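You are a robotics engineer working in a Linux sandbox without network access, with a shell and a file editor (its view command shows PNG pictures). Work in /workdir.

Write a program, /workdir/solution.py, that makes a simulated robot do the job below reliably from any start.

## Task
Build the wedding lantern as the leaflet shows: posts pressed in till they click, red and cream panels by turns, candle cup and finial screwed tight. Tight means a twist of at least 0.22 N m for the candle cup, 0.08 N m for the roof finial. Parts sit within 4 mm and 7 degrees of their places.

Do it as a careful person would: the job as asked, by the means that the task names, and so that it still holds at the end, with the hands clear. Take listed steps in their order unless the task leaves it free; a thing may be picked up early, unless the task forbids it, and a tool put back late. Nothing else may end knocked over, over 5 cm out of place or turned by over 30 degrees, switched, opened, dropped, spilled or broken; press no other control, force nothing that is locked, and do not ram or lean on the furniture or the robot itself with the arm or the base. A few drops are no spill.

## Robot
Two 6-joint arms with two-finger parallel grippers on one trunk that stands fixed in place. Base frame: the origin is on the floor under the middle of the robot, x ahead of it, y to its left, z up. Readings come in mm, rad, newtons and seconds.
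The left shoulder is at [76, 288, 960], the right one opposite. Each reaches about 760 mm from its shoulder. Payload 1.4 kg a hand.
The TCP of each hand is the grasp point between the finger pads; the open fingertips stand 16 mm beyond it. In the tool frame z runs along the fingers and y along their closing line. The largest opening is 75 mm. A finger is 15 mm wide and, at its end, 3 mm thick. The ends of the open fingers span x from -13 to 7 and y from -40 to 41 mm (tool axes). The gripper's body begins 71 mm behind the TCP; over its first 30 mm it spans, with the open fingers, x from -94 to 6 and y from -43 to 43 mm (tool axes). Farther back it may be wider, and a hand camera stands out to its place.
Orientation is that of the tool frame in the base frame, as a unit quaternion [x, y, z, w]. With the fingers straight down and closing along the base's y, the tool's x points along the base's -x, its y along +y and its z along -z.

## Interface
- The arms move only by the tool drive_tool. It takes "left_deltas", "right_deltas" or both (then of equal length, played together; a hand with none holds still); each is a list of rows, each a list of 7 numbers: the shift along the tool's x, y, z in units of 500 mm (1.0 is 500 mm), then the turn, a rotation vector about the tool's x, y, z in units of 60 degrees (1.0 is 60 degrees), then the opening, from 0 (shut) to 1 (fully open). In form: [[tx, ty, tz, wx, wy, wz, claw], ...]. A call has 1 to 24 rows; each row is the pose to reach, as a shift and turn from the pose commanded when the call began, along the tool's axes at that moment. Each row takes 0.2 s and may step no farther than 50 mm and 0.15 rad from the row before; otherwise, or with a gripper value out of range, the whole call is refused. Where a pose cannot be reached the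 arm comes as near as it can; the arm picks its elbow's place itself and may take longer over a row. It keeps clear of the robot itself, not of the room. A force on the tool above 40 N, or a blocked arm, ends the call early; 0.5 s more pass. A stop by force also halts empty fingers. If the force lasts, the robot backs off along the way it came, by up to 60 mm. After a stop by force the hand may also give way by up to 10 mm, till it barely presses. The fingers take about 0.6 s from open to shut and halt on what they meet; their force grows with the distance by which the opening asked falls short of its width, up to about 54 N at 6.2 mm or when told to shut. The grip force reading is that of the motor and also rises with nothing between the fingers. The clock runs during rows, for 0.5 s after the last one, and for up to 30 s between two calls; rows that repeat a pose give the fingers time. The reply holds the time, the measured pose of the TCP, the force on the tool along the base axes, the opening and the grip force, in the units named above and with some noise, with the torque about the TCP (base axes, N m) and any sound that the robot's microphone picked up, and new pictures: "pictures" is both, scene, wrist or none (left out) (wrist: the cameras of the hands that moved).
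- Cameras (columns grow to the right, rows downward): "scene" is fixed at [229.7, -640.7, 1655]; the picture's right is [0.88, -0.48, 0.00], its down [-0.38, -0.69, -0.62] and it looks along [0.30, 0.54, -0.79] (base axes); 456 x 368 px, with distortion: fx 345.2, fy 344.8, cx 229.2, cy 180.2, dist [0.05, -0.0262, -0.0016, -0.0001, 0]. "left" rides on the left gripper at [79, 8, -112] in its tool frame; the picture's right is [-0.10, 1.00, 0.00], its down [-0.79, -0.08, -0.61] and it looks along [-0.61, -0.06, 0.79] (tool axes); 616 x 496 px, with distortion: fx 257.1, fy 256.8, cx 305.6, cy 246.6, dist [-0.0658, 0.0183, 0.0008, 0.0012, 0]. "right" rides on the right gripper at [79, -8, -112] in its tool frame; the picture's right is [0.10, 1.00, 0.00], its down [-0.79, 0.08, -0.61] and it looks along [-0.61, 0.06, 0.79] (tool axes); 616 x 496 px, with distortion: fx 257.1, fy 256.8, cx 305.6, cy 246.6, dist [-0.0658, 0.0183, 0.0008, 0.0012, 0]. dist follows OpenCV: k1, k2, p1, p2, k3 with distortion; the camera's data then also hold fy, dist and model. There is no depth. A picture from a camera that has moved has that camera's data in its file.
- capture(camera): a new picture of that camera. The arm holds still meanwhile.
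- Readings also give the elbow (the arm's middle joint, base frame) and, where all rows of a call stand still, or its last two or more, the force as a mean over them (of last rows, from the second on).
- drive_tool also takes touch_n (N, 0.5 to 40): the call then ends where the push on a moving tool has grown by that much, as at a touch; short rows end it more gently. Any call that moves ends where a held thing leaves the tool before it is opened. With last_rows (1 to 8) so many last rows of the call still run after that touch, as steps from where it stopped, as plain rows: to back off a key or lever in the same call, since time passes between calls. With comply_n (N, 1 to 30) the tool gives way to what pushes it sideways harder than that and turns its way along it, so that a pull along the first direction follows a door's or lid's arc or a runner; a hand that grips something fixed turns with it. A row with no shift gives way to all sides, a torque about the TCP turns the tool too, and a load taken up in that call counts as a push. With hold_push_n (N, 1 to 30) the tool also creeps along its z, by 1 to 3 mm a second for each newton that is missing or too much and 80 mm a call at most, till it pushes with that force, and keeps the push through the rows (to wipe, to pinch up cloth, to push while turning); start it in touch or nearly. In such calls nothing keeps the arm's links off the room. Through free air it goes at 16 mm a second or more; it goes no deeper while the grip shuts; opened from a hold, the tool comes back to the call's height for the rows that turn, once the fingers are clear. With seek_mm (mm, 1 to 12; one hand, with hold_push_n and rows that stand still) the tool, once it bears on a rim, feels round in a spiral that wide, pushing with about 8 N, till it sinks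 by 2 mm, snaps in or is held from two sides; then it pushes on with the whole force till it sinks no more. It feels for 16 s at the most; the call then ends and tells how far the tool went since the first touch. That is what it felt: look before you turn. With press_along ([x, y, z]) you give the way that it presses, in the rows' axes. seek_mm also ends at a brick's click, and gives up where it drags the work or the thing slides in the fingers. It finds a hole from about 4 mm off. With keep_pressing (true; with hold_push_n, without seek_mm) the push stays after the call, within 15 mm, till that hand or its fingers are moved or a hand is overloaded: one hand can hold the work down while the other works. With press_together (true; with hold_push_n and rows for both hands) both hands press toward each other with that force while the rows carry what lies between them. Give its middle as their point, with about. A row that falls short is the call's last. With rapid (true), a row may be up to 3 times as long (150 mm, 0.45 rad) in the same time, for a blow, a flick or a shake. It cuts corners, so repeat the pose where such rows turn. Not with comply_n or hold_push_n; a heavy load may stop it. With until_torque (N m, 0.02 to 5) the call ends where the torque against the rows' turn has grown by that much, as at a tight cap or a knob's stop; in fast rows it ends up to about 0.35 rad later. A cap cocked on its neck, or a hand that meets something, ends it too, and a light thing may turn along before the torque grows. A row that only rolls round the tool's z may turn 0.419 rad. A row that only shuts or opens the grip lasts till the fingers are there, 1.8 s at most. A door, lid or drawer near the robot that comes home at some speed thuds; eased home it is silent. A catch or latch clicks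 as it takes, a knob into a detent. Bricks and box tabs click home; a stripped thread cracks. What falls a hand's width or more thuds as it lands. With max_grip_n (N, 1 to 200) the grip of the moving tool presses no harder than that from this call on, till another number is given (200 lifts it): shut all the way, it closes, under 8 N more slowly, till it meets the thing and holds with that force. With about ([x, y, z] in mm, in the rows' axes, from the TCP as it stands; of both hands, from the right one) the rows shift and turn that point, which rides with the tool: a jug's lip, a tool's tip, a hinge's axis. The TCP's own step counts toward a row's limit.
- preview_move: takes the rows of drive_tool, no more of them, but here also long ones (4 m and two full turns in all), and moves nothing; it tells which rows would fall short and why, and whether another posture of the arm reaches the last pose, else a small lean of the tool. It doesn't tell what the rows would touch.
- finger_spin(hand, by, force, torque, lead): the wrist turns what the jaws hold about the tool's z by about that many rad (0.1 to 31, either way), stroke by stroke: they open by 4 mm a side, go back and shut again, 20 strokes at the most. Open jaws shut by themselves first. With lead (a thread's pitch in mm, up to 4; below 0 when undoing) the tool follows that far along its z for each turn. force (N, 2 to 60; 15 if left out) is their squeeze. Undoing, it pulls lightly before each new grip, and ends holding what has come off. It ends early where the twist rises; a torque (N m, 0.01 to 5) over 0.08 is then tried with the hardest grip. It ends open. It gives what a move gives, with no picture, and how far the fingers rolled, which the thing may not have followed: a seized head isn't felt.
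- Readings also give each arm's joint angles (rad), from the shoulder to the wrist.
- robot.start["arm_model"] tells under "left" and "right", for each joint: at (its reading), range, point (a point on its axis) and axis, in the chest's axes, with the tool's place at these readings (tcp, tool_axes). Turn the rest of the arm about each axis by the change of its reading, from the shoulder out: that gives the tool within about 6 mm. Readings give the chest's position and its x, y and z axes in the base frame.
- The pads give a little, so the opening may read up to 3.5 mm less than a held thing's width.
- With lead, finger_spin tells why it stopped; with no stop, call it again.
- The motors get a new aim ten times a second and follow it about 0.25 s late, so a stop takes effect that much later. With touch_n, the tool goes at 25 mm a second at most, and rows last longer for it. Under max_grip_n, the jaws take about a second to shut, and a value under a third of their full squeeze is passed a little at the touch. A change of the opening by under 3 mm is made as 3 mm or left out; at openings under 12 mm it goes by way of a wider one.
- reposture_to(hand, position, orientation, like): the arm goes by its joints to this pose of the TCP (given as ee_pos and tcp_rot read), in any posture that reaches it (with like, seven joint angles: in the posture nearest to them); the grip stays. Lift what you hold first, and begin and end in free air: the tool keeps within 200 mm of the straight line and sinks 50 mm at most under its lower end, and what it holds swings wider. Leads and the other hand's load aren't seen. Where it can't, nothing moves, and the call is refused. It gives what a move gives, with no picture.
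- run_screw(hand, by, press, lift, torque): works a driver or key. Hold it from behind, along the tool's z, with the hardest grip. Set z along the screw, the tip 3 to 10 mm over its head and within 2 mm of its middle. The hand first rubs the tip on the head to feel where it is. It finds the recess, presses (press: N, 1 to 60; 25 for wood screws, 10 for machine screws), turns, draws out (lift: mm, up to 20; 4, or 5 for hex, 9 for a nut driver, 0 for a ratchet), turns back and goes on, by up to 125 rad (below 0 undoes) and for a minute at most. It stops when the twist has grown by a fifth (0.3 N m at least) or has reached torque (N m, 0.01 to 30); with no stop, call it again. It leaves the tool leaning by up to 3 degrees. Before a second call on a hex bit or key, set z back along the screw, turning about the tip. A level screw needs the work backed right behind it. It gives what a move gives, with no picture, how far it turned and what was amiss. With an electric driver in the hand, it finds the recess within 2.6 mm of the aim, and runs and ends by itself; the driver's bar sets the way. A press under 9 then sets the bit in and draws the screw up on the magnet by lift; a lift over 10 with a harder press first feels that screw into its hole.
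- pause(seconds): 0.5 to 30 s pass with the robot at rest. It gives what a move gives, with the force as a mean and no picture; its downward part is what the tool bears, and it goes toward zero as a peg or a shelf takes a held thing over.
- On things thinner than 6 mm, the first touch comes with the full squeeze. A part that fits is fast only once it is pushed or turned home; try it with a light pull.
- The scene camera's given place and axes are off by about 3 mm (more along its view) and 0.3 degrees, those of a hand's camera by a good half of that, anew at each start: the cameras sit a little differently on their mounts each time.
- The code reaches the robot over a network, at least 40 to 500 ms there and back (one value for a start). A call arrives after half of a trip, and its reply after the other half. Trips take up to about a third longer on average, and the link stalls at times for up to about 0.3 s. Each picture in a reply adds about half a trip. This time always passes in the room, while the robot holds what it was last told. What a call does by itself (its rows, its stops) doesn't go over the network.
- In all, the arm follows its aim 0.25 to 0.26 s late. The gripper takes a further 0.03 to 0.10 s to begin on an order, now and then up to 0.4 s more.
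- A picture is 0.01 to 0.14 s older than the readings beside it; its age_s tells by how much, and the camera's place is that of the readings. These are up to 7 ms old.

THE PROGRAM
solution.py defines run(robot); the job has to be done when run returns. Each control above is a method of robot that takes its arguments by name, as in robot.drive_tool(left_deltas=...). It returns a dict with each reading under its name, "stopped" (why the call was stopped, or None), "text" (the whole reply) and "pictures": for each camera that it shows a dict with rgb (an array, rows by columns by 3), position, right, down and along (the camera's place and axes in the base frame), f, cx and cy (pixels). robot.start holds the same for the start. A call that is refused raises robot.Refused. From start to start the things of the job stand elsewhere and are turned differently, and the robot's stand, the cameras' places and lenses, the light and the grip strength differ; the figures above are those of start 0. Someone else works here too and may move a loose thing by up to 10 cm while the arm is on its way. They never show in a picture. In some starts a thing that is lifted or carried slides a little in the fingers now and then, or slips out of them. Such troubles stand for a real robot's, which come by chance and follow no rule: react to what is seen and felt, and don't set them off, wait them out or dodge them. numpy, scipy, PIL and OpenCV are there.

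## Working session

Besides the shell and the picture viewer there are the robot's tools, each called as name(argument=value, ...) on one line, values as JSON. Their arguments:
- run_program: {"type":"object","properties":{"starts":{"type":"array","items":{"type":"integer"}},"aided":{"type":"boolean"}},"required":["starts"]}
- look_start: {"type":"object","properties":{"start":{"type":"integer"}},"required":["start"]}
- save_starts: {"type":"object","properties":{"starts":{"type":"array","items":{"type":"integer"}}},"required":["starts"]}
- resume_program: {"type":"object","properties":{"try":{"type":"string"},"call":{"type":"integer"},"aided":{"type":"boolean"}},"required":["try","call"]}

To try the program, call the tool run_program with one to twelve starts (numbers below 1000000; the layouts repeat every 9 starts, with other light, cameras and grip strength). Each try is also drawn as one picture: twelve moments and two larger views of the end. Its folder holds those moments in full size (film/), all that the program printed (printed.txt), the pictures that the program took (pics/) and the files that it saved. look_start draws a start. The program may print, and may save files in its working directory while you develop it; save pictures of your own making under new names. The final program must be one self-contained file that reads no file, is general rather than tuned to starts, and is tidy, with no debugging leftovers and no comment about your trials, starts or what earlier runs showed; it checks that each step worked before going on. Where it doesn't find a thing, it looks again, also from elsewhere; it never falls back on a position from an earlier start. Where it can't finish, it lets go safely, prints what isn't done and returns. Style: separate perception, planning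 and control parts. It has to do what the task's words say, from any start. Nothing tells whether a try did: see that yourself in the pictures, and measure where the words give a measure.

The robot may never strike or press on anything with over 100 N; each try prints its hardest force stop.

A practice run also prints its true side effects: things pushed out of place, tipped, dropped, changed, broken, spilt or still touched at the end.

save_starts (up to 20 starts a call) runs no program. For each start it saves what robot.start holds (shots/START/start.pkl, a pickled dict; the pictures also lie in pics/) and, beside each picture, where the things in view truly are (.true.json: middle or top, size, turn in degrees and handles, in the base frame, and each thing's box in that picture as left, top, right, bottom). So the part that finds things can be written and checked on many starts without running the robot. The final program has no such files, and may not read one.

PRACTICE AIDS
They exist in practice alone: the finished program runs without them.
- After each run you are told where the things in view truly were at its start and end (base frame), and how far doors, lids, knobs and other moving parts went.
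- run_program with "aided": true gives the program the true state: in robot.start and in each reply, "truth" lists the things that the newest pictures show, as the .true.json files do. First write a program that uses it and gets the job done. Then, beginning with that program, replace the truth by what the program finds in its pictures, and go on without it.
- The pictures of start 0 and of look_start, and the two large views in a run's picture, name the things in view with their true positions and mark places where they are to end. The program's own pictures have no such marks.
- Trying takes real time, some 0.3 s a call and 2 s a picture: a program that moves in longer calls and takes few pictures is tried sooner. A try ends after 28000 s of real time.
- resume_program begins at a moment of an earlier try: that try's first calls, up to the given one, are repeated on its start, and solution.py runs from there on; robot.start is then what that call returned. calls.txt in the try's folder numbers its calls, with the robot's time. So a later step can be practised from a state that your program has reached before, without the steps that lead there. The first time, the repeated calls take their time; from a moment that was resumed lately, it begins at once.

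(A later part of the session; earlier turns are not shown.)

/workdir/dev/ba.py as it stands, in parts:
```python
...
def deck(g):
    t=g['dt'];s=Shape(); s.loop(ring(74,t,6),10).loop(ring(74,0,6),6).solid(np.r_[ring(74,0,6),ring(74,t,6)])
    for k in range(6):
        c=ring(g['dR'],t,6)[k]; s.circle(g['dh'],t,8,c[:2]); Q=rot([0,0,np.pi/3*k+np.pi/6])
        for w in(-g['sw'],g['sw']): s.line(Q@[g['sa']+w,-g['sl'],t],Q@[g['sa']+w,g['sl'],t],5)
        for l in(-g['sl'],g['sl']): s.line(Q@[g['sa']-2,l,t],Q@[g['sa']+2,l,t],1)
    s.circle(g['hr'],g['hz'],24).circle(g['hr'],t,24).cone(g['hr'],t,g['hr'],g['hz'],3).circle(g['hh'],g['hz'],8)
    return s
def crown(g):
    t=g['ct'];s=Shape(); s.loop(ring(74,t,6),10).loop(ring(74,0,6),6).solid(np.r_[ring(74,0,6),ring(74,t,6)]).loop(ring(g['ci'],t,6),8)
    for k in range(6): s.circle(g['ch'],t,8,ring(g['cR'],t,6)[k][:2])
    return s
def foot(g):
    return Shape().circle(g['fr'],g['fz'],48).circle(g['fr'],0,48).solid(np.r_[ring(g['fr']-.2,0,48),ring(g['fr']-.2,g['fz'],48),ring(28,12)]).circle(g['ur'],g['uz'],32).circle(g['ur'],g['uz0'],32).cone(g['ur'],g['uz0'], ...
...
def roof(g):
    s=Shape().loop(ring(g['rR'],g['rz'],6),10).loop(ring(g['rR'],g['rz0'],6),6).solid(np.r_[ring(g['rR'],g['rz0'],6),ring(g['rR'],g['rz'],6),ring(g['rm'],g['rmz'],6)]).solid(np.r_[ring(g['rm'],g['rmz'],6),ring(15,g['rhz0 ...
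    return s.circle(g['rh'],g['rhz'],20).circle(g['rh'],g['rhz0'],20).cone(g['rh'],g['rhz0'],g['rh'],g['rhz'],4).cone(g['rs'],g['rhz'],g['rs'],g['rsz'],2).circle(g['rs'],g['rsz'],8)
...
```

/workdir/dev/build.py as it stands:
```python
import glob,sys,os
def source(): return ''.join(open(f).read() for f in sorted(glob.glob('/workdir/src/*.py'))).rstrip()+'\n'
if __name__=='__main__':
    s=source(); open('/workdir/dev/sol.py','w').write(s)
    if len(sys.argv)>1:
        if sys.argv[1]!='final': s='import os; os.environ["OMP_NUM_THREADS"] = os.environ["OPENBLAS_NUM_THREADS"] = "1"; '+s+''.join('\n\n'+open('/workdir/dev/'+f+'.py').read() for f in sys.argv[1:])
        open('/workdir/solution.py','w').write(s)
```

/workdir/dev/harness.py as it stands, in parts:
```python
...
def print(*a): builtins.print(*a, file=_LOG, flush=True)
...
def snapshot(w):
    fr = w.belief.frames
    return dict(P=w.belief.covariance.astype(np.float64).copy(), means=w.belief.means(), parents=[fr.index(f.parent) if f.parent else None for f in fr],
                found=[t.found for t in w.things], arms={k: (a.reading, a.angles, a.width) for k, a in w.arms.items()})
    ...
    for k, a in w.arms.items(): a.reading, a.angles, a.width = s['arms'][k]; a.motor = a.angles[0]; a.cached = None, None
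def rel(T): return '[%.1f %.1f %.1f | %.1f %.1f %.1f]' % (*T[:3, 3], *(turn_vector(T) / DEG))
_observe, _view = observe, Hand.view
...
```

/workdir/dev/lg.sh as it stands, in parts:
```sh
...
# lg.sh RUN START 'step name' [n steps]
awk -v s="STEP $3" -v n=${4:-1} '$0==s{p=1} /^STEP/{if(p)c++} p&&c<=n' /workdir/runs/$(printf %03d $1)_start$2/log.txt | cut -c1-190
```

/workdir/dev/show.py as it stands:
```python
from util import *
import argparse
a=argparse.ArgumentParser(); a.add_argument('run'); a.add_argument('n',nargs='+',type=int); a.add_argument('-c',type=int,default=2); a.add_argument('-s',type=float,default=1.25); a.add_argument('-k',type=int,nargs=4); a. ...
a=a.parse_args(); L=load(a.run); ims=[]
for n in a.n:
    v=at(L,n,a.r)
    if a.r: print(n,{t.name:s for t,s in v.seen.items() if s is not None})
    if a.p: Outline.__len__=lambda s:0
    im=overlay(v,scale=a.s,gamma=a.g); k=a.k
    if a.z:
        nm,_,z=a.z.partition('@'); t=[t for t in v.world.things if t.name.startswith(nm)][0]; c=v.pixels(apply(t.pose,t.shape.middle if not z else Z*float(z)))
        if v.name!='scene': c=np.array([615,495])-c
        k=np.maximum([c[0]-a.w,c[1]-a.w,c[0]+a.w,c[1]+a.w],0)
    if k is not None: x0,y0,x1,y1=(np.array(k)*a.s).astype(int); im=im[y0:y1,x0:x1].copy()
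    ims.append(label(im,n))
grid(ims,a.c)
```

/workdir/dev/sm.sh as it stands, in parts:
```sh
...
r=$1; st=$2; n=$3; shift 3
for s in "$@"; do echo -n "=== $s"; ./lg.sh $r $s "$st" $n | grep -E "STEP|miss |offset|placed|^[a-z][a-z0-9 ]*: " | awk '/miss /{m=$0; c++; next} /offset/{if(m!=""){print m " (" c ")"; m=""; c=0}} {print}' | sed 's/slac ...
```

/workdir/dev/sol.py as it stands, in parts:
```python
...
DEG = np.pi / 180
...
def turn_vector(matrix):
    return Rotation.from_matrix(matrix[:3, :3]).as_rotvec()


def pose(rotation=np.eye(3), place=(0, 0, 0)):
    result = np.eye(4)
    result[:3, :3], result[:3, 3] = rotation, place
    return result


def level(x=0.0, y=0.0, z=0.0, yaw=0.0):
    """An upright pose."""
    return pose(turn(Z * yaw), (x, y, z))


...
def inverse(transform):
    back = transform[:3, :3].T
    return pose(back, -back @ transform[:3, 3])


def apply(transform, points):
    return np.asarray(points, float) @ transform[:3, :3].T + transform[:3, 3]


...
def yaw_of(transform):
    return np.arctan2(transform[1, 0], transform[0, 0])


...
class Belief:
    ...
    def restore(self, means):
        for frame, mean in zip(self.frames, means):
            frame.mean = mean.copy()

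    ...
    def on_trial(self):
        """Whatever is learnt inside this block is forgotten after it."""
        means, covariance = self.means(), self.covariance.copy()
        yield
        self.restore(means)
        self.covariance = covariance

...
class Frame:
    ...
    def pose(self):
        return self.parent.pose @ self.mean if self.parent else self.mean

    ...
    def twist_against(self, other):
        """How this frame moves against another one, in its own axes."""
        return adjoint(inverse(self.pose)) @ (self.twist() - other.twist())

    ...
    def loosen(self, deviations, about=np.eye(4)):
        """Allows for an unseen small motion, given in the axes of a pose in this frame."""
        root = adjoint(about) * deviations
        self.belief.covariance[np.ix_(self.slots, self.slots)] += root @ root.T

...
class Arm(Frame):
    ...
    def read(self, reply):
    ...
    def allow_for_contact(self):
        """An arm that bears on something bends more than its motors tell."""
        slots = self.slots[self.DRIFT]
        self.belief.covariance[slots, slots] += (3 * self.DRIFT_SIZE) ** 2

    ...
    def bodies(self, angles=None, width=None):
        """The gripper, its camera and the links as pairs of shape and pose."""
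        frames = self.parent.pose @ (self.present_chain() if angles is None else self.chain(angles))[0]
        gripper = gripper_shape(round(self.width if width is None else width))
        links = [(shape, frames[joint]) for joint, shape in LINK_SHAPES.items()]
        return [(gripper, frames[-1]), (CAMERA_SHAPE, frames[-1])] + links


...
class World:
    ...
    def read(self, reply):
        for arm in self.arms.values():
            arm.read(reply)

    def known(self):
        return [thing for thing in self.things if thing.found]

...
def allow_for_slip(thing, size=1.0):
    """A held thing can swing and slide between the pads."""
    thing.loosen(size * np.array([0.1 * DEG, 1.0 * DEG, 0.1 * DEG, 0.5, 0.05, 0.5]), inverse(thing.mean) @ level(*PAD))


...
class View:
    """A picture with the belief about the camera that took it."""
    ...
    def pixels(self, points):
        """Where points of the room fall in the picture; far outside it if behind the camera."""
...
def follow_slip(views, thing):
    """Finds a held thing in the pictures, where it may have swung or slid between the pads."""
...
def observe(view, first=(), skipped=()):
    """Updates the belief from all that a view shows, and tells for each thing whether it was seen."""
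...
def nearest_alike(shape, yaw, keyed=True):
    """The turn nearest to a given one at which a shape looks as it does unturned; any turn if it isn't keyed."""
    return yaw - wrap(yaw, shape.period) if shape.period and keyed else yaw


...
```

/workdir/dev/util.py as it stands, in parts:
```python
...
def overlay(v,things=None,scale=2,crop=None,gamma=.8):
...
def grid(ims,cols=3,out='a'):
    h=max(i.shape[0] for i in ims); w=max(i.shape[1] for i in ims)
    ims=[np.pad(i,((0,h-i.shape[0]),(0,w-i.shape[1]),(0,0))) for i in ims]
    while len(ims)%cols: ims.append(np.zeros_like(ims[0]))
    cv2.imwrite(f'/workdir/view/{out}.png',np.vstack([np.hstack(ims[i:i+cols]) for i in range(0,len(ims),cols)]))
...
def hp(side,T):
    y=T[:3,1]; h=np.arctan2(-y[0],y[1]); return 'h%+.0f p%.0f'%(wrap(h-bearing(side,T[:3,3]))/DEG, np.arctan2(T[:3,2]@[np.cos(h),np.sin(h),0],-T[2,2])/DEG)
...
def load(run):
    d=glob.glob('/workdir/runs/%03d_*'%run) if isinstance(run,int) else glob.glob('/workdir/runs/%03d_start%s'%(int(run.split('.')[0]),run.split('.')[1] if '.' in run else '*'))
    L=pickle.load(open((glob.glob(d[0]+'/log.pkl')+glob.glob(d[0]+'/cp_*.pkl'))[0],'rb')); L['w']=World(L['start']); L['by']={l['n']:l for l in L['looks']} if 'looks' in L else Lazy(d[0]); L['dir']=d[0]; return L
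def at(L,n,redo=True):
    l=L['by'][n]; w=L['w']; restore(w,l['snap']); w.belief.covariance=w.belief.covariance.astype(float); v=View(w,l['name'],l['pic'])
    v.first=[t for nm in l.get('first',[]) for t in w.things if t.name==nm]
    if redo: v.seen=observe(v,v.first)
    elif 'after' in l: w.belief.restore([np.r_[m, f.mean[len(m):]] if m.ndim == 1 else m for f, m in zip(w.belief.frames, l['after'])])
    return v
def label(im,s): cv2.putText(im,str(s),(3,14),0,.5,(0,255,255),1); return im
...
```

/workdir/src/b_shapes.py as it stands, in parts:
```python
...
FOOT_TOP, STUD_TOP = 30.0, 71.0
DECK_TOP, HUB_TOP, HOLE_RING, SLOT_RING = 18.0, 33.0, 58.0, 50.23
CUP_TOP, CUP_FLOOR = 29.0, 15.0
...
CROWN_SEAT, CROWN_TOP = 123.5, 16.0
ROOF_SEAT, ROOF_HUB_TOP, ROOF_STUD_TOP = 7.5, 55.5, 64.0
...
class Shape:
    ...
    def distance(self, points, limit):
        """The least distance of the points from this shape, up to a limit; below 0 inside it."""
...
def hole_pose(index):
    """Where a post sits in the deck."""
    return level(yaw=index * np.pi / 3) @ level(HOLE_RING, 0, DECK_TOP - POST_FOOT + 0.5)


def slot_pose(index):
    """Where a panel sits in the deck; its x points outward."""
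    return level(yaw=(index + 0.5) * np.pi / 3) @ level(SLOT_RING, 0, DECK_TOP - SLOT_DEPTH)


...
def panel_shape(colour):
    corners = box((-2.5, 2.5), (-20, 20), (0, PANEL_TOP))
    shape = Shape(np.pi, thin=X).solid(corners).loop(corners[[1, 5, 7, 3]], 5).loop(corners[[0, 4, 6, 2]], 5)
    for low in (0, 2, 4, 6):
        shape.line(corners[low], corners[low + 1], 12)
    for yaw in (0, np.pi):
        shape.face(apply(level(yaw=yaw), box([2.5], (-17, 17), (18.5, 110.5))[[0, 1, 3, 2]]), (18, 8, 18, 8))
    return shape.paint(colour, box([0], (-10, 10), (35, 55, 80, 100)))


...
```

```bash
cd /workdir/dev; sed -i 's/(-17, 17), (18.5, 110.5)/(-17, 17), (18.55, 110.6)/' ../src/b_shapes.py; python3 build.py; cat > replay.py <<'EOF'
from util import *
import re,sys
def rel(T): return '[%.1f %.1f %.1f | %.1f %.1f %.1f]' % (*T[:3, 3], *(turn_vector(T) / DEG))
sol.rel=rel
def steps(L):
    out={}
    for l in open(L['dir']+'/log.txt'):
        if l.startswith('STEP'): cur=out[l[5:].strip()]=[]
        elif out: cur.append(l.rstrip())
    return out
def seat_of(w,t):
    if t in w.panels: c=[w.deck.pose@slot_pose(i) for i in range(6)]
    elif t in w.posts: c=[w.deck.pose@hole_pose(i) for i in range(6)]
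    else: c=[{w.candle:w.cup.pose@level(z=CUP_FLOOR),w.cup:w.deck.pose@level(z=HUB_TOP),w.deck:w.foot.pose@level(z=FOOT_TOP),w.crown:w.deck.pose@level(z=CROWN_SEAT),w.roof:w.crown.pose@level(z=ROOF_SEAT),w.finial:w.roof.pose@level(z=ROOF_HUB_TOP)}[t]]
    return min(c,key=lambda T:math.dist(T[:3,3],t.place))
def off(w,t):
    T=inverse(seat_of(w,t))@t.pose; T=T@level(yaw=-nearest_alike(t.shape,yaw_of(T)))
    J=t.twist_against(w.deck); return rel(T)+' sd '+str(np.sqrt(np.diag(J@w.belief.covariance@J.T))[3:])
def replay(L,name,verbose=False,hook=None):
    lines=steps(L)[name]; w=L['w']; t=[t for t in w.things if t.name==name.replace('the ','')][0]; pend=[]; pos=None; last=''
    for l in lines:
        m=re.match(r'  look #(\d+)',l)
        if m: pend.append(int(m[1])); continue
        kind=l.split()[0]
        if kind not in('held','miss','offset'):
            if re.match(r'[a-z][a-z0-9 ]*: ',l): print('      !',l.split(': ')[1])
            continue
        if pos is None:
            pend=[n for n in pend if L['by'][n].get('skipped')]; restore(w,L['by'][pend[0]]['snap']); w.belief.covariance=w.belief.covariance.astype(float); pos=pend[-1]
            if hook: hook(w)
        for k in range(pos,pend[-1]): w.read(L['calls'][k][2])
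        pos=pend[-1]; views=[View(w,L['by'][n]['name'],L['by'][n]['pic']) for n in pend]; ns=pend; pend=[]
        if kind=='held':
            for v in views: observe(v,skipped=[t])
            follow_slip(views,t)
            if verbose: print('   held',ns,rel(t.mean),'old',l)
        elif kind=='miss':
            allow_for_slip(t,0.05 if t.shape.thin.any() else .5)
            for v in views: observe(v,[w.deck,t])
            last='   hover %s %s   old %s'%(ns,off(w,t),l[15:60])
            if verbose: print(last); last=''
        else:
            if last: print(last); last=''
            with w.belief.on_trial():
                t.parent.allow_for_contact(); allow_for_slip(t,1.5)
                for v in views: observe(v,[w.deck,t])
                print('      in',ns,off(w,t),'  old',l[12:])
        if verbose and set(ns)&set(SHOW):
            for n,v in zip(ns,views):
                im=overlay(v,scale=2.2,gamma=.6); c=np.array([615,495])-v.pixels(apply(t.pose,t.shape.middle)); x0,y0,x1,y1=(np.maximum([c[0]-110,c[1]-110,c[0]+110,c[1]+110],0)*2.2).astype(int); IMS.append(label(im[y0:y1,x0:x1].copy(),n))
SHOW=[];IMS=[]
def hook(w):
    for p in w.panels:
        if p.parent is w.deck: p.loosen(np.array([.2*DEG,1.5*DEG,.4*DEG,.2,.5,.2]))
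if __name__=='__main__':
    L=load(sys.argv[1]); SHOW+=[int(x) for x in sys.argv[3:]]
    for s in steps(L):
        if sys.argv[2] in s: print(s); replay(L,s,len(sys.argv)>3,hook)
    if IMS: grid(IMS,4)
EOF
export OMP_NUM_THREADS=1 OPENBLAS_NUM_THREADS=1; (python3 replay.py 24.9 panel > /tmp/r9.txt 2>&1 &) ; python3 replay.py 24.4 panel | grep -v slip; sleep 10; cat /tmp/r9.txt | grep -v slip
```

```text
red panel 1
   hover [386, 387] [0.7 0.5 17.0 | -0.2 0.1 0.3] sd [0.1  0.18 0.12]   old [0.7 0.4 -0.0 | -0.1 -0.6 -179.9] slack 0.05
      in [389, 390] [-0.2 0.9 13.4 | 0.0 -0.1 0.3] sd [0.27 0.42 0.23]   old [-0.2 0.5 13.3 | 0.2 -1.0 -179.8] [2.1 2.1 5.9]
      ! the red panel 1 doesn't go in
   hover [413, 414] [-0.1 0.2 17.1 | -0.5 0.4 0.2] sd [0.1  0.19 0.11]   old [-0.1 0.1 0.1 | -0.5 -0.9 -180.0] slack 0.07
      in [416, 417] [-0.2 -0.9 7.7 | -0.8 0.4 0.2] sd [0.27 0.44 0.25]   old [-0.1 2.5 7.5 | -0.4 0.4 -180.0] [1.8 2.5 0.6]
      in [419, 420] [0.0 -0.3 1.3 | -0.4 0.1 0.3] sd [0.28 0.47 0.26]   old [0.1 -3.1 1.7 | -0.1 -1.7 -180.0] [ 0.4 -0.3  0.8]
red panel 2
   hover [445, 446] [-0.4 -1.9 12.9 | -1.3 0.1 -0.2] sd [0.12 0.15 0.15]   old [-0.5 -0.5 -0.2 | 0.4 0.3 179.8] slack 0.12
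      in [448, 449] [-0.2 -0.5 4.5 | -1.0 -0.3 0.1] sd [0.3  0.23 0.23]   old [-0.1 4.2 8.4 | 0.5 2.7 -179.9] [0.5 0.7 1. ]
      in [451, 452] [-0.3 -0.5 0.7 | -1.0 -0.2 0.1] sd [0.3  0.24 0.26]   old [-0.3 4.1 4.6 | 0.1 2.4 -179.9] [3.1 1.4 9.6]
      ! the red panel 2 doesn't go in
   hover [469, 470] [-0.4 0.4 17.5 | 0.4 0.2 -0.2] sd [0.11 0.14 0.14]   old [-0.4 0.5 0.9 | 0.3 -0.2 179.8] slack 0.12
      in [472, 473] [-0.4 1.5 12.9 | 0.6 0.4 -0.2] sd [0.29 0.24 0.24]   old [-0.2 1.2 13.4 | 0.6 -0.1 179.8] [ 2.3  1.5 10.6]
      ! the red panel 2 doesn't go in
   hover [493, 494] [-0.5 -0.2 13.4 | 1.5 0.0 0.1] sd [0.11 0.14 0.13]   old [-0.5 0.3 -0.9 | -0.1 -0.1 -180.0] slack 0.13
      in [496, 497] [0.0 0.3 7.1 | 1.7 -0.1 0.0] sd [0.29 0.23 0.23]   old [0.2 3.3 7.4 | -0.2 -1.9 180.0] [-2.4 -1.3  0.1]
      in [499, 500] [-0.3 0.3 0.9 | 1.7 -0.2 -0.0] sd [0.3  0.23 0.25]   old [-0.2 3.3 2.8 | -0.4 -1.9 179.9] [-0.9 -0.3  1.8]
red panel 3
   hover [534, 535] [1.0 -0.7 16.8 | -0.3 -0.0 -0.1] sd [0.11 0.17 0.26]   old [1.0 -0.6 -0.3 | -0.2 -0.0 -0.1] slack -0.06
      in [537, 538] [-0.2 -1.8 13.0 | 0.0 -0.1 0.0] sd [0.3  0.31 0.73]   old [-0.2 -1.7 13.0 | 0.0 -0.1 -0.0] [3.6 1.4 7.5]
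      ! the red panel 3 doesn't go in
   hover [555, 556] [-0.3 -0.6 17.7 | -0.2 0.3 0.3] sd [0.11 0.16 0.29]   old [-0.3 -0.5 0.4 | -0.2 0.3 0.2] slack -0.09
      in [558, 559] [-0.1 -0.6 11.5 | -0.7 0.2 0.3] sd [0.3  0.3  0.69]   old [-0.2 3.8 11.1 | 1.7 0.2 0.2] [-0.5 -0.3  1.9]
      ! the red panel 3 doesn't go in
   hover [579, 580] [0.3 -0.3 16.9 | 0.0 0.3 -0.1] sd [0.11 0.16 0.28]   old [0.2 -0.2 -0.5 | -0.0 0.3 -0.1] slack -0.08
      in [582, 583] [0.1 -0.2 10.5 | -0.2 0.2 -0.0] sd [0.3  0.29 0.66]   old [0.0 -0.2 10.2 | -0.3 0.2 -0.1] [ 1.5 -0.2  1.5]
      in [585, 586] [-0.0 -0.5 2.9 | -0.4 0.1 -0.1] sd [0.3  0.31 0.7 ]   old [-0.1 4.0 3.0 | 2.2 0.1 -0.2] [ 0.3 -0.6  0.7]
cream panel 1
   hover [617, 618] [0.9 1.5 18.5 | 1.0 -0.1 0.1] sd [0.11 0.15 0.12]   old [1.0 0.2 -0.2 | -0.3 -0.2 179.9] slack 0.04
      in [620, 621] [0.2 1.4 13.2 | 0.6 -0.2 0.1] sd [0.29 0.24 0.21]   old [0.2 1.6 12.1 | -0.4 0.5 180.0] [2.8 1.9 6.3]
      ! the cream panel 1 doesn't go in
   hover [638, 639] [-0.0 1.2 18.7 | 0.4 0.3 0.2] sd [0.11 0.15 0.13]   old [0.0 0.3 0.4 | -0.3 -0.2 -179.9] slack 0.12
      in [641, 642] [0.0 0.6 12.0 | 0.5 0.2 0.2] sd [0.29 0.25 0.21]   old [0.1 -0.6 10.9 | -0.2 -0.4 -179.9] [0.  0.4 1.4]
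      in [644, 645] [0.1 0.2 3.8 | 0.3 0.2 0.2] sd [0.29 0.26 0.24]   old [0.1 -1.0 2.4 | -0.2 -0.5 -179.9] [-0.2 -0.3  1.8]
      ! the cream panel 1 stands proud
      ! there is no free way for the arm
      ! there is no free way for the arm
      ! there is no free way for the arm
```

```bash
cd /workdir/dev; cat /tmp/r9.txt | grep -v slip | sed 's/ sd \[[^]]*\]//; s/slack.*//'; export OMP_NUM_THREADS=1 OPENBLAS_NUM_THREADS=1; (python3 replay.py 24.7 'cream panel 3' > /tmp/r7.txt 2>&1 &) ; python3 replay.py 24.8 'cream panel 3' > /tmp/r8.txt; python3 replay.py 24.6 'red panel 2' > /tmp/r6.txt;  python3 replay.py 24.5 'red panel 1' > /tmp/r5.txt; cat /tmp/r[7865].txt | grep -v slip | sed 's/ sd \[[^]]*\]//; s/slack.*//'
```

```text
red panel 1
   hover [386, 387] [0.4 -0.9 17.1 | -0.2 -0.2 0.2]   old [0.5 -0.4 0.1 | 0.0 -0.2 0.2] 
      in [389, 390] [0.1 -1.1 11.3 | -1.0 0.3 0.4]   old [0.0 3.9 11.7 | 1.3 0.3 0.2] [0.3 0.  1.6]
      ! the red panel 1 doesn't go in
   hover [422, 423] [0.7 -2.0 19.0 | -0.9 0.0 0.3]   old [0.8 -0.8 1.9 | -0.2 -0.1 0.1] 
      in [425, 426] [-0.0 -3.0 12.7 | -1.5 -0.0 0.3]   old [-0.1 1.8 11.8 | 0.5 -0.0 0.0] [-0.7  0.5  3.7]
      ! the red panel 1 doesn't go in
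   hover [440, 441] [-0.2 0.8 18.2 | 0.2 0.3 0.2]   old [-0.2 1.1 1.0 | 0.3 0.2 0.2] 
      in [443, 444] [-0.2 -1.0 10.5 | -0.8 -0.2 0.5]   old [-0.2 3.9 9.8 | 1.6 -0.2 0.4] [1.1 0.2 0.1]
      in [446, 447] [-0.2 -0.9 1.0 | -0.7 -0.1 0.5]   old [-0.2 1.2 0.8 | 0.3 -0.2 0.3] [1.5 0.  1. ]
red panel 2
   hover [454, 455] [-0.1 2.2 20.6 | 2.4 0.4 -0.0]   old [0.1 0.6 0.9 | 0.3 0.1 179.8] 
      in [457, 458] [-0.1 2.4 12.6 | 2.4 0.4 0.0]   old [0.1 2.7 9.9 | 0.3 -0.8 179.9] [4.9 2.6 7. ]
      in [460, 461] [-0.3 2.4 12.5 | 2.3 0.6 0.0]   old [-0.2 2.6 9.9 | 0.7 -0.7 179.9] [-2.4  0.4 17.6]
      ! the red panel 2 doesn't go in
   hover [493, 494] [-1.0 2.5 22.2 | 3.3 0.2 0.0]   old [-0.8 -0.3 0.5 | 0.0 0.4 179.9] 
      in [496, 497] [-6.5 2.3 15.2 | 2.9 1.3 0.1]   old [-6.4 2.0 10.0 | 1.8 -1.0 180.0] [0.5 2.  0.7]
      in [499, 500] [-6.8 2.5 14.2 | 2.9 1.7 0.0]   old [-6.9 5.1 9.5 | 2.3 -3.2 179.9] [ 1.6  1.1 13.4]
      ! the red panel 2 doesn't go in
      ! the red panel 2 doesn't line up
      ! the red panel 2 doesn't line up
      ! the red panel 2 doesn't line up
cream panel 3
   hover [596, 597] [0.4 0.7 16.6 | 0.1 0.2 -0.3]   old [0.4 0.5 0.0 | 0.7 0.2 0.1] 
      in [599, 600] [-0.6 0.1 12.0 | -0.2 0.3 -0.3]   old [-0.3 4.2 11.8 | 2.2 0.2 0.1] [2.7 0.4 4.8]
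      ! the cream panel 3 doesn't go in
   hover [623, 624] [0.4 0.4 17.6 | -0.3 0.2 -0.2]   old [0.5 0.5 1.0 | 0.6 0.1 0.2] 
      in [626, 627] [-0.3 -0.5 11.7 | -0.8 0.3 -0.4]   old [0.1 4.3 11.7 | 2.5 0.0 -0.0] [ 3.8 -1.1  7.3]
      ! the cream panel 3 doesn't go in
   hover [647, 648] [-0.1 0.5 16.8 | -1.1 0.1 -0.3]   old [-0.1 0.5 0.6 | 0.2 -0.0 -0.0] 
      in [650, 651] [-0.4 -0.5 11.5 | -1.6 0.2 -0.3]   old [-0.1 4.4 11.6 | 2.0 -0.1 0.1] [1.5 0.6 3.3]
      ! the cream panel 3 doesn't go in
   hover [665, 666] [0.3 0.2 16.7 | -0.9 -0.0 -0.1]   old [0.3 -0.1 0.5 | 0.3 -0.1 0.1] 
      in [668, 669] [-0.4 -0.4 11.4 | -1.7 0.2 -0.1]   old [-0.1 4.2 11.3 | 1.9 -0.1 0.2] [ 1.1 -0.6  3. ]
      ! the cream panel 3 doesn't go in
   hover [686, 687] [0.0 0.5 17.6 | -1.2 0.2 -0.1]   old [0.1 0.4 1.5 | 0.1 0.1 0.2] 
      in [689, 690] [-0.4 -0.6 11.5 | -1.7 -0.2 -0.3]   old [0.0 5.1 12.4 | 2.9 -0.5 0.0] [-2.1 -1.3  2.3]
      ! the cream panel 3 doesn't go in
cream panel 3
   hover [576, 577] [-0.1 -0.8 17.3 | 0.6 -0.0 -0.2]   old [0.0 -0.4 -0.2 | -0.2 -0.1 -0.2] 
      in [579, 580] [-0.5 0.1 12.1 | 0.5 -0.1 -0.2]   old [-0.3 2.9 11.3 | 0.9 -0.2 -0.0] [0.6 0.4 1.7]
      ! the cream panel 3 doesn't go in
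   hover [606, 607] [0.0 0.7 17.5 | 0.8 0.1 0.0]   old [0.1 0.9 0.4 | 0.7 0.1 0.1] 
      in [609, 610] [-0.5 0.5 11.9 | 0.7 0.2 0.0]   old [-0.4 0.9 11.8 | 0.8 0.1 0.1] [ 4.4 -0.9  6. ]
      ! the cream panel 3 doesn't go in
   hover [642, 643] [-0.8 -0.6 16.6 | 0.6 0.3 -0.1]   old [-0.8 -0.0 -0.9 | -0.1 0.2 0.1] 
      in [645, 646] [-1.0 -1.2 13.5 | 0.6 0.3 -0.3]   old [-0.8 2.5 12.8 | 1.5 0.2 -0.1] [4.8 0.7 6.9]
      ! the cream panel 3 doesn't go in
   hover [672, 673] [0.3 -0.5 16.9 | 1.2 0.1 -0.1]   old [0.4 -0.0 -0.5 | 0.4 0.0 0.1] 
      in [675, 676] [-0.4 -1.2 13.6 | 0.9 0.1 -0.3]   old [-0.2 2.0 13.1 | 1.5 -0.0 -0.1] [3.9 1.9 4.9]
      ! the cream panel 3 doesn't go in
   hover [699, 700] [-0.0 -0.8 18.7 | 1.2 0.1 -0.1]   old [0.0 -0.4 1.1 | 0.3 0.0 0.1] 
      in [702, 703] [-0.6 -1.2 13.6 | 0.9 0.2 -0.3]   old [-0.4 2.5 13.0 | 1.7 0.1 -0.1] [-1.1 -1.4  5.2]
      ! the cream panel 3 doesn't go in
```

```bash
cd /workdir/dev; cat /tmp/r9.txt | grep -v slip | sed 's/ sd \[[^]]*\]//; s/slack.*//'; cat > t12.py <<'EOF'
from util import *
for run,n in (('24.9',694),('24.7',599),('24.8',579),('24.2',690),('24.5',0)):
    if not n: continue
    L=load(run); n=min(L['by'],key=lambda k:abs(k-n)); v=at(L,n,False); w=v.world; a=w.arms['right']
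    print(run,n,hp('right',a.pose),a.angles/DEG, a.width)
    for t in w.known():
        if t.root is w.foot:
            for k,(s,T) in enumerate(a.bodies()):
                d=min(s.distance(apply(inverse(T)@t.pose,t.shape.cloud),30),t.shape.distance(apply(inverse(t.pose)@T,s.cloud),30))
                if d<15: print('   ',t.name,k,round(d,1))
EOF
python3 t12.py; python3 show.py 24.7 596 599 597 600 626 627 689 690 -p -s 3 -c 4 -z "cream panel 3@100" -w 80 -g .6
```

```text
red panel 1
   hover [393] [-0.2 -0.2 17.1 | -0.0 -0.0 -0.2]   old [-0.2 -0.2 0.1 | -0.0 0.0 179.8] 
      in [395] [-0.5 -0.9 7.6 | -0.2 0.1 -0.3]   old [-0.5 -0.9 7.5 | 0.2 0.2 179.7] [ 1.2 -0.1  0.7]
      in [397] [-0.5 -1.1 0.4 | -0.4 0.1 -0.3]   old [-0.6 -1.0 0.4 | 0.2 0.6 179.7] [1.3 1.1 2.7]
red panel 2
   hover [439, 440] [0.3 -0.5 16.0 | 0.2 -0.1 0.0]   old [0.3 -0.5 -1.1 | 0.0 0.1 -180.0] 
      in [442, 443] [0.2 0.2 9.0 | 0.2 0.1 -0.1]   old [0.3 4.5 7.9 | 0.1 -4.5 179.8] [1.4 1.9 0.5]
      in [445, 446] [0.1 0.3 0.9 | 0.0 0.1 -0.1]   old [0.3 -3.5 1.3 | 0.2 2.6 179.9] [0.8 0.3 1.1]
red panel 3
   hover [476, 477] [0.0 0.2 17.2 | -0.0 0.1 -0.1]   old [0.1 0.3 0.2 | -0.0 0.1 -0.1] 
      in [479, 480] [0.1 -0.3 7.7 | -0.2 0.1 -0.0]   old [0.0 3.2 7.4 | 1.6 0.1 -0.0] [ 1.8 -0.3  0.4]
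      in [482, 483] [0.0 -0.3 0.2 | -0.2 0.1 -0.1]   old [0.0 4.1 0.0 | 2.0 0.1 -0.0] [3.4 0.7 3.8]
cream panel 1
   hover [520, 521] [-0.5 1.8 20.9 | -0.4 0.2 -0.5]   old [-0.2 -0.7 0.2 | 0.3 0.3 179.9] 
      in [523, 524] [-0.8 1.4 13.2 | -0.6 0.2 -0.5]   old [-0.4 -1.4 8.3 | 0.2 1.0 180.0] [4.9 3.9 3.6]
      in [526, 527] [-0.7 1.3 13.0 | -0.5 -0.0 -0.4]   old [-0.3 -1.7 8.3 | 0.1 -1.0 -180.0] [ 0.   0.  11.4]
      ! the cream panel 1 doesn't go in
      ! the cream panel 1 doesn't line up
   hover [614, 615] [-0.7 0.4 17.7 | -1.3 0.2 -0.2]   old [-0.5 -1.3 1.3 | -0.6 -0.3 -179.7] 
      in [617, 618] [0.3 -0.1 9.9 | -1.4 -0.0 0.3]   old [0.6 -3.0 10.4 | -0.2 -2.1 -179.1] [2.1 1.6 3.8]
      in [620, 621] [0.4 -0.6 1.3 | -1.6 -0.0 0.3]   old [0.6 -3.2 2.8 | -0.2 -2.1 -179.2] [0.7 0.6 1.7]
cream panel 2
   hover [649, 650] [0.3 -0.3 16.8 | -0.2 0.0 0.1]   old [0.3 -0.4 0.2 | -0.1 -0.0 0.1] 
      in [652, 653] [0.3 0.2 8.6 | -0.5 -0.1 0.1]   old [0.4 -4.1 8.8 | -1.9 -0.1 0.1] [ 0.5 -0.1  1.4]
      in [655, 656] [0.2 0.2 0.6 | -0.5 -0.1 0.1]   old [0.3 0.1 1.0 | -0.1 -0.1 0.1] [2.  0.5 4.7]
cream panel 3
   hover [691, 692] [-0.4 0.5 17.2 | -0.2 0.2 0.2]   old [-0.3 0.6 0.3 | -0.1 0.1 0.2] 
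      in [694, 695] [-0.9 -0.6 11.5 | -0.9 -0.2 -0.2]   old [-0.9 -2.9 12.5 | -0.9 -0.2 -0.1] [3.5 0.3 4.9]
      ! the cream panel 3 doesn't go in
   hover [724, 725] [-0.8 -0.7 15.9 | -0.4 0.3 0.1]   old [-0.8 -0.4 -1.0 | -0.2 0.2 0.1] 
      in [727, 728] [-0.8 -0.9 11.8 | -0.9 -0.0 -0.4]   old [-0.9 -0.4 12.8 | 0.5 -0.1 -0.3] [0.  0.  3.1]
      ! the cream panel 3 doesn't go in
   hover [757, 758] [-1.0 -0.8 15.7 | -0.5 0.2 0.1]   old [-0.9 -0.6 -1.2 | -0.3 0.2 0.1] 
      in [760, 761] [-0.8 -0.7 11.0 | -1.2 -0.0 0.2]   old [-1.0 -2.8 12.2 | -0.9 -0.1 0.3] [-2.1  0.   1.6]
      ! the cream panel 3 doesn't go in
   hover [784, 785] [-0.4 -0.9 16.5 | -0.1 0.2 -0.1]   old [-0.4 -0.8 -0.4 | 0.2 0.2 -0.1] 
      in [787, 788] [-0.1 -1.4 12.6 | -0.6 0.1 -0.2]   old [-0.2 -4.0 13.7 | -0.7 0.1 -0.1] [4.2 0.5 5.8]
      ! the cream panel 3 doesn't go in
   hover [814, 815] [-0.0 -0.6 16.8 | -0.2 0.5 0.1]   old [0.0 -0.4 0.1 | 0.2 0.4 0.1] 
      in [817, 818] [-0.3 -1.3 13.0 | -0.2 0.4 -0.3]   old [-0.3 1.0 14.2 | 1.7 0.4 -0.2] [2.3 0.4 8.6]
      ! the cream panel 3 doesn't go in
24.9 694 h+58 p34 [ 19.16  45.13  62.08  51.94  59.45 -59.96] 4.0
    post 1 0 11.4
    post 3 0 8.7
    red panel 1 0 14.9
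    red panel 3 0 12.8
24.7 599 h+57 p45 [ 19.76  43.43  67.63  46.02  46.93 -55.77] 4.0
    post 1 0 13.9
    post 3 0 7.0
    red panel 3 0 12.6
24.8 579 h+63 p45 [ 23.35  50.98  55.82  56.47  48.62 -65.18] 4.1
    post 1 0 5.1
    post 2 0 7.7
    red panel 1 0 10.6
    red panel 3 0 10.2
24.2 690 h+1 p20 [23.14 38.26 71.65 53.62 86.63 -5.29] 4.0
    post 3 0 9.9
    post 5 0 12.5
    red panel 1 0 14.4
```

View /workdir/view/a.png

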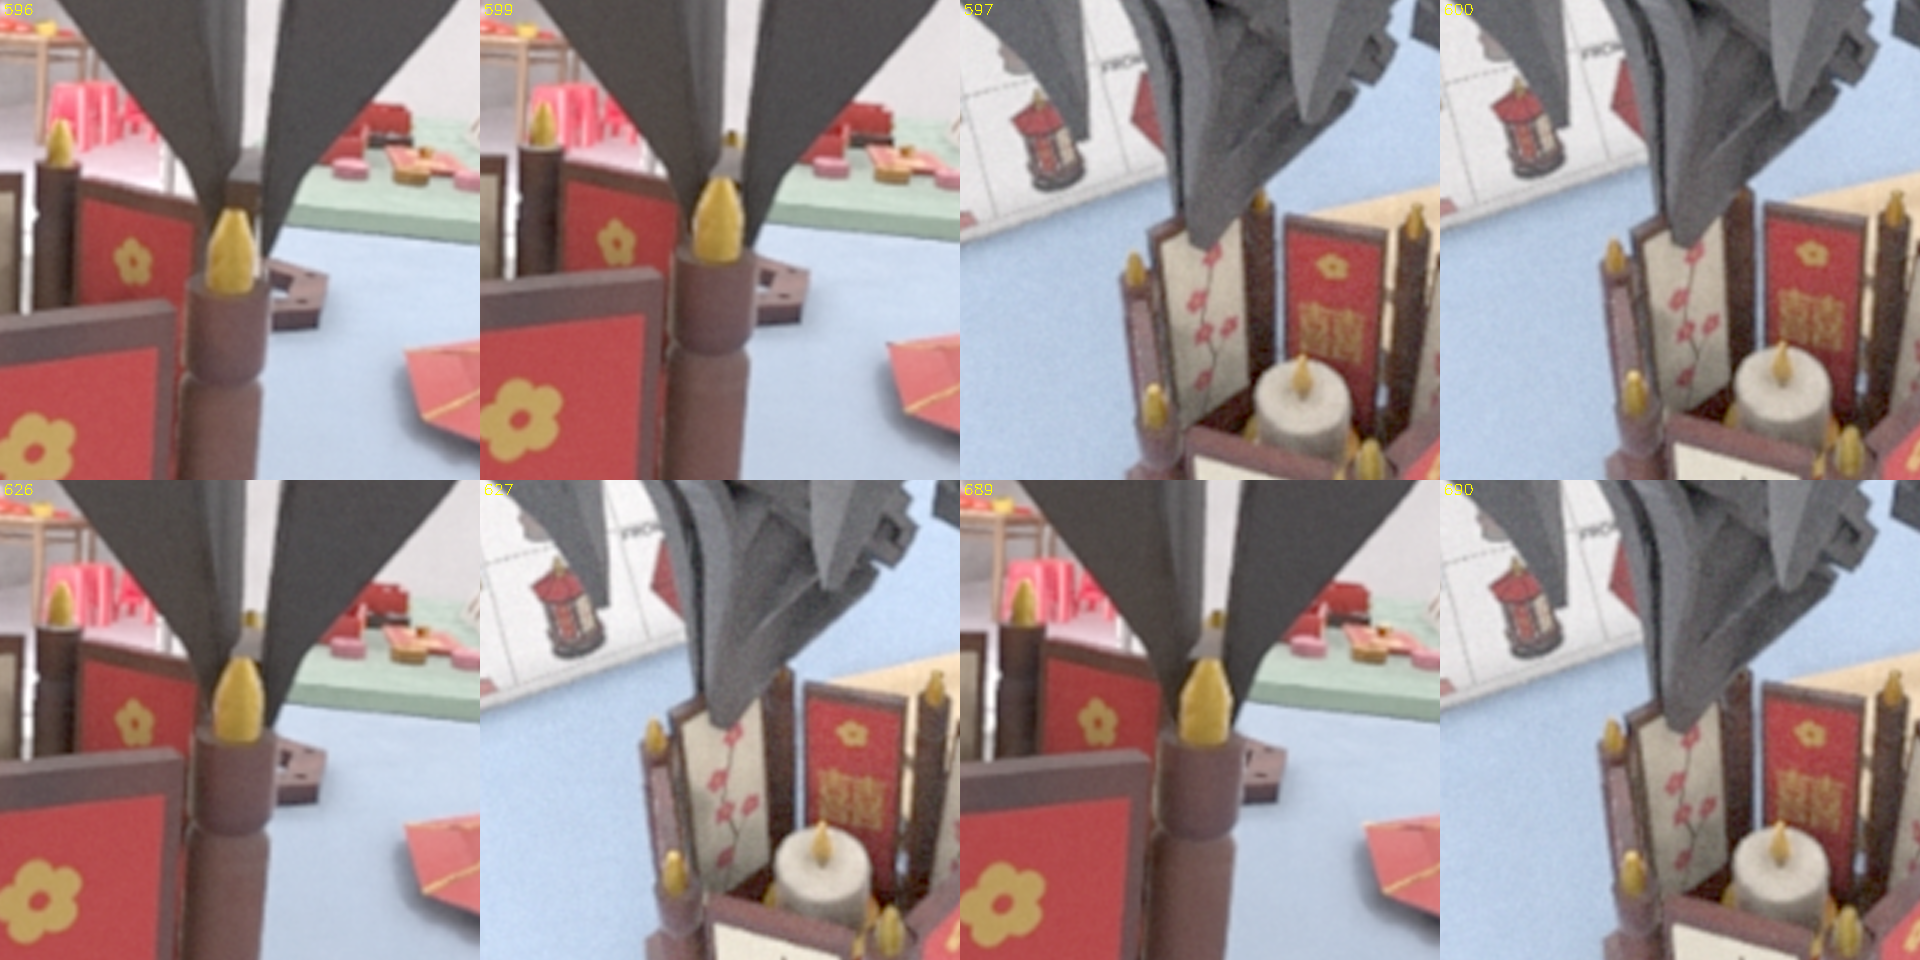

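```bash
cd /workdir/dev; cat > t13.py <<'EOF'
from util import *
import sys
for s in sys.argv[2:]:
    L=load(sys.argv[1]+'.'+s); last={}; print('==',s)
    for k,(c,a,r) in enumerate([(0,0,L['start'])]+L['calls']):
        for t in r.get('truth') or []:
            n=t['name']
            if any(x in n for x in('crown','roof','finial','rack','foot','candle','deck')):
                p=np.array(t['centre'])
                if n in last and np.linalg.norm(p-last[n][1])>6 and abs(p[2]-last[n][1][2])<2 and p[2]<780: print(n,'#%d t%.0f'%(last[n][0],last[n][3]),last[n][1],last[n][2],'-> #%d t%.0f'%(k,r['time_s']),p,t['yaw'])
                last[n]=k,p,t['yaw'],r['time_s']
    if s==sys.argv[2]: print(list(last))
EOF
python3 t13.py 24 9 1 2 3 4 5 6 7 8; grep -h "checkpoint" ../runs/024_start2/log.txt | awk '{printf "%s:%s:%s ", $3,$5,$8}'
```

```text
== 9
['lantern deck', 'battery candle', 'lantern crown', 'lantern roof', 'candle cup']
== 1
== 2
lantern crown #707 t1197 [529. 313. 748.] -109.0 -> #708 t1202 [584. 382. 748.] -107.0
== 3
lantern crown #671 t1069 [535. 305. 748.] -93.0 -> #672 t1074 [618. 318. 748.] -94.0
== 4
== 5
lantern roof #689 t1146 [795. 137. 773.] -109.0 -> #690 t1150 [723. 153. 772.] -108.0
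== 6
== 7
== 8
s0:10:26.9 s1:35:68.2 s2:168:106.8 s3:273:440.3 s4:301:499.4 s5:314:518.8 s6:338:556.7 s7:359:592.0 s8:379:625.2 s9:402:666.6 s10:441:732.7 s11:467:786.2 s12:503:842.9 s13:541:910.8 s14:575:967.9 s15:620:1047.5 s16:664:1121.6 s17:706:1191.5 s18:738:1254.4 s19:767:1307.3 
```

```bash
cd /workdir/dev; grep -c "missed after" ../runs/024_*/log.txt; export OMP_NUM_THREADS=1 OPENBLAS_NUM_THREADS=1; python3 replay.py 24.4 'red panel 2' 445 479 493 496| sed 's/slack.*//; s/np.float64//g' | cut -c1-170
```

```text
../runs/024_start1/log.txt:0
../runs/024_start2/log.txt:0
../runs/024_start3/log.txt:0
../runs/024_start4/log.txt:0
../runs/024_start5/log.txt:0
../runs/024_start6/log.txt:0
../runs/024_start7/log.txt:0
../runs/024_start8/log.txt:0
../runs/024_start9/log.txt:0
red panel 2
     slip? [((0.77), 48), ((0.75), 96)] [27.4 -0.1 108.5 | 119.3 -119.3 -15.7]
   held [436, 437] [26.3 -0.1 108.4 | 119.6 -119.2 -15.6] old      held [26.8 -0.2 103.8 | 118.7 -118.4 -17.2] 4.0
   hover [439, 440] [18.9 -1.1 16.6 | -1.3 -0.2 -0.3] sd [0.13 0.16 0.19]   old [0.8 0.5 1.4 | -0.1 -0.2 179.7] 
   hover [442, 443] [7.8 -1.6 17.8 | -1.4 0.1 -0.3] sd [0.13 0.16 0.17]   old [-1.3 -0.0 2.6 | 0.4 0.1 179.8] 
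   hover [445, 446] [-0.4 -1.9 12.9 | -1.3 0.1 -0.2] sd [0.12 0.15 0.15]   old [-0.5 -0.5 -0.2 | 0.4 0.3 179.8] 
      in [448, 449] [-0.2 -0.5 4.5 | -1.0 -0.3 0.1] sd [0.3  0.23 0.23]   old [-0.1 4.2 8.4 | 0.5 2.7 -179.9] [0.5 0.7 1. ]
      in [451, 452] [-0.3 -0.5 0.7 | -1.0 -0.2 0.1] sd [0.3  0.24 0.26]   old [-0.3 4.1 4.6 | 0.1 2.4 -179.9] [3.1 1.4 9.6]
      ! the red panel 2 doesn't go in
   held [457, 458] [26.4 -0.1 108.6 | 119.6 -119.0 -15.7] old      held [26.4 -0.1 107.2 | 120.0 -119.3 -15.2] 4.0
   hover [460, 461] [18.7 -2.4 22.1 | 0.3 -0.2 0.1] sd [0.12 0.14 0.16]   old [0.6 -2.5 3.5 | 0.3 -0.2 -180.0] 
   hover [463, 464] [17.4 0.3 18.5 | 0.6 0.1 0.0] sd [0.11 0.14 0.16]   old [-0.7 0.3 -0.0 | 0.2 -0.4 180.0] 
   hover [466, 467] [8.4 -0.3 19.1 | 0.7 0.2 -0.1] sd [0.11 0.14 0.15]   old [-0.6 -0.3 0.5 | 0.3 -0.6 179.9] 
   hover [469, 470] [-0.4 0.4 17.5 | 0.4 0.2 -0.2] sd [0.11 0.14 0.14]   old [-0.4 0.5 0.9 | 0.3 -0.2 179.8] 
      in [472, 473] [-0.4 1.5 12.9 | 0.6 0.4 -0.2] sd [0.29 0.24 0.24]   old [-0.2 1.2 13.4 | 0.6 -0.1 179.8] [ 2.3  1.5 10.6]
      ! the red panel 2 doesn't go in
   held [478, 479] [26.5 -0.2 108.6 | 119.6 -119.0 -15.8] old      held [26.6 -0.2 105.5 | 120.4 -119.7 -14.4] 4.0
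   hover [481, 482] [18.1 -3.4 20.4 | 0.9 -0.1 0.3] sd [0.12 0.14 0.17]   old [0.1 -2.5 4.1 | 0.1 -0.6 -179.7] 
   hover [484, 485] [18.1 -1.5 16.8 | 1.3 0.0 0.3] sd [0.11 0.14 0.15]   old [0.1 -0.8 0.3 | -0.1 -0.1 -179.8] 
   hover [487, 488] [8.6 -1.1 15.6 | 1.5 0.2 -0.2] sd [0.11 0.14 0.14]   old [-0.4 -0.2 -0.5 | 0.3 -0.2 179.8] 
   hover [490, 491] [-0.9 0.8 13.4 | 1.7 0.2 -0.3] sd [0.11 0.14 0.14]   old [-0.9 1.6 -0.9 | 0.3 -0.5 179.7] 
   hover [493, 494] [-0.5 -0.2 13.4 | 1.5 0.0 0.1] sd [0.11 0.14 0.13]   old [-0.5 0.3 -0.9 | -0.1 -0.1 -180.0] 
      in [496, 497] [0.0 0.3 7.1 | 1.7 -0.1 0.0] sd [0.29 0.23 0.23]   old [0.2 3.3 7.4 | -0.2 -1.9 180.0] [-2.4 -1.3  0.1]
      in [499, 500] [-0.3 0.3 0.9 | 1.7 -0.2 -0.0] sd [0.3  0.23 0.25]   old [-0.2 3.3 2.8 | -0.4 -1.9 179.9] [-0.9 -0.3  1.8]
```

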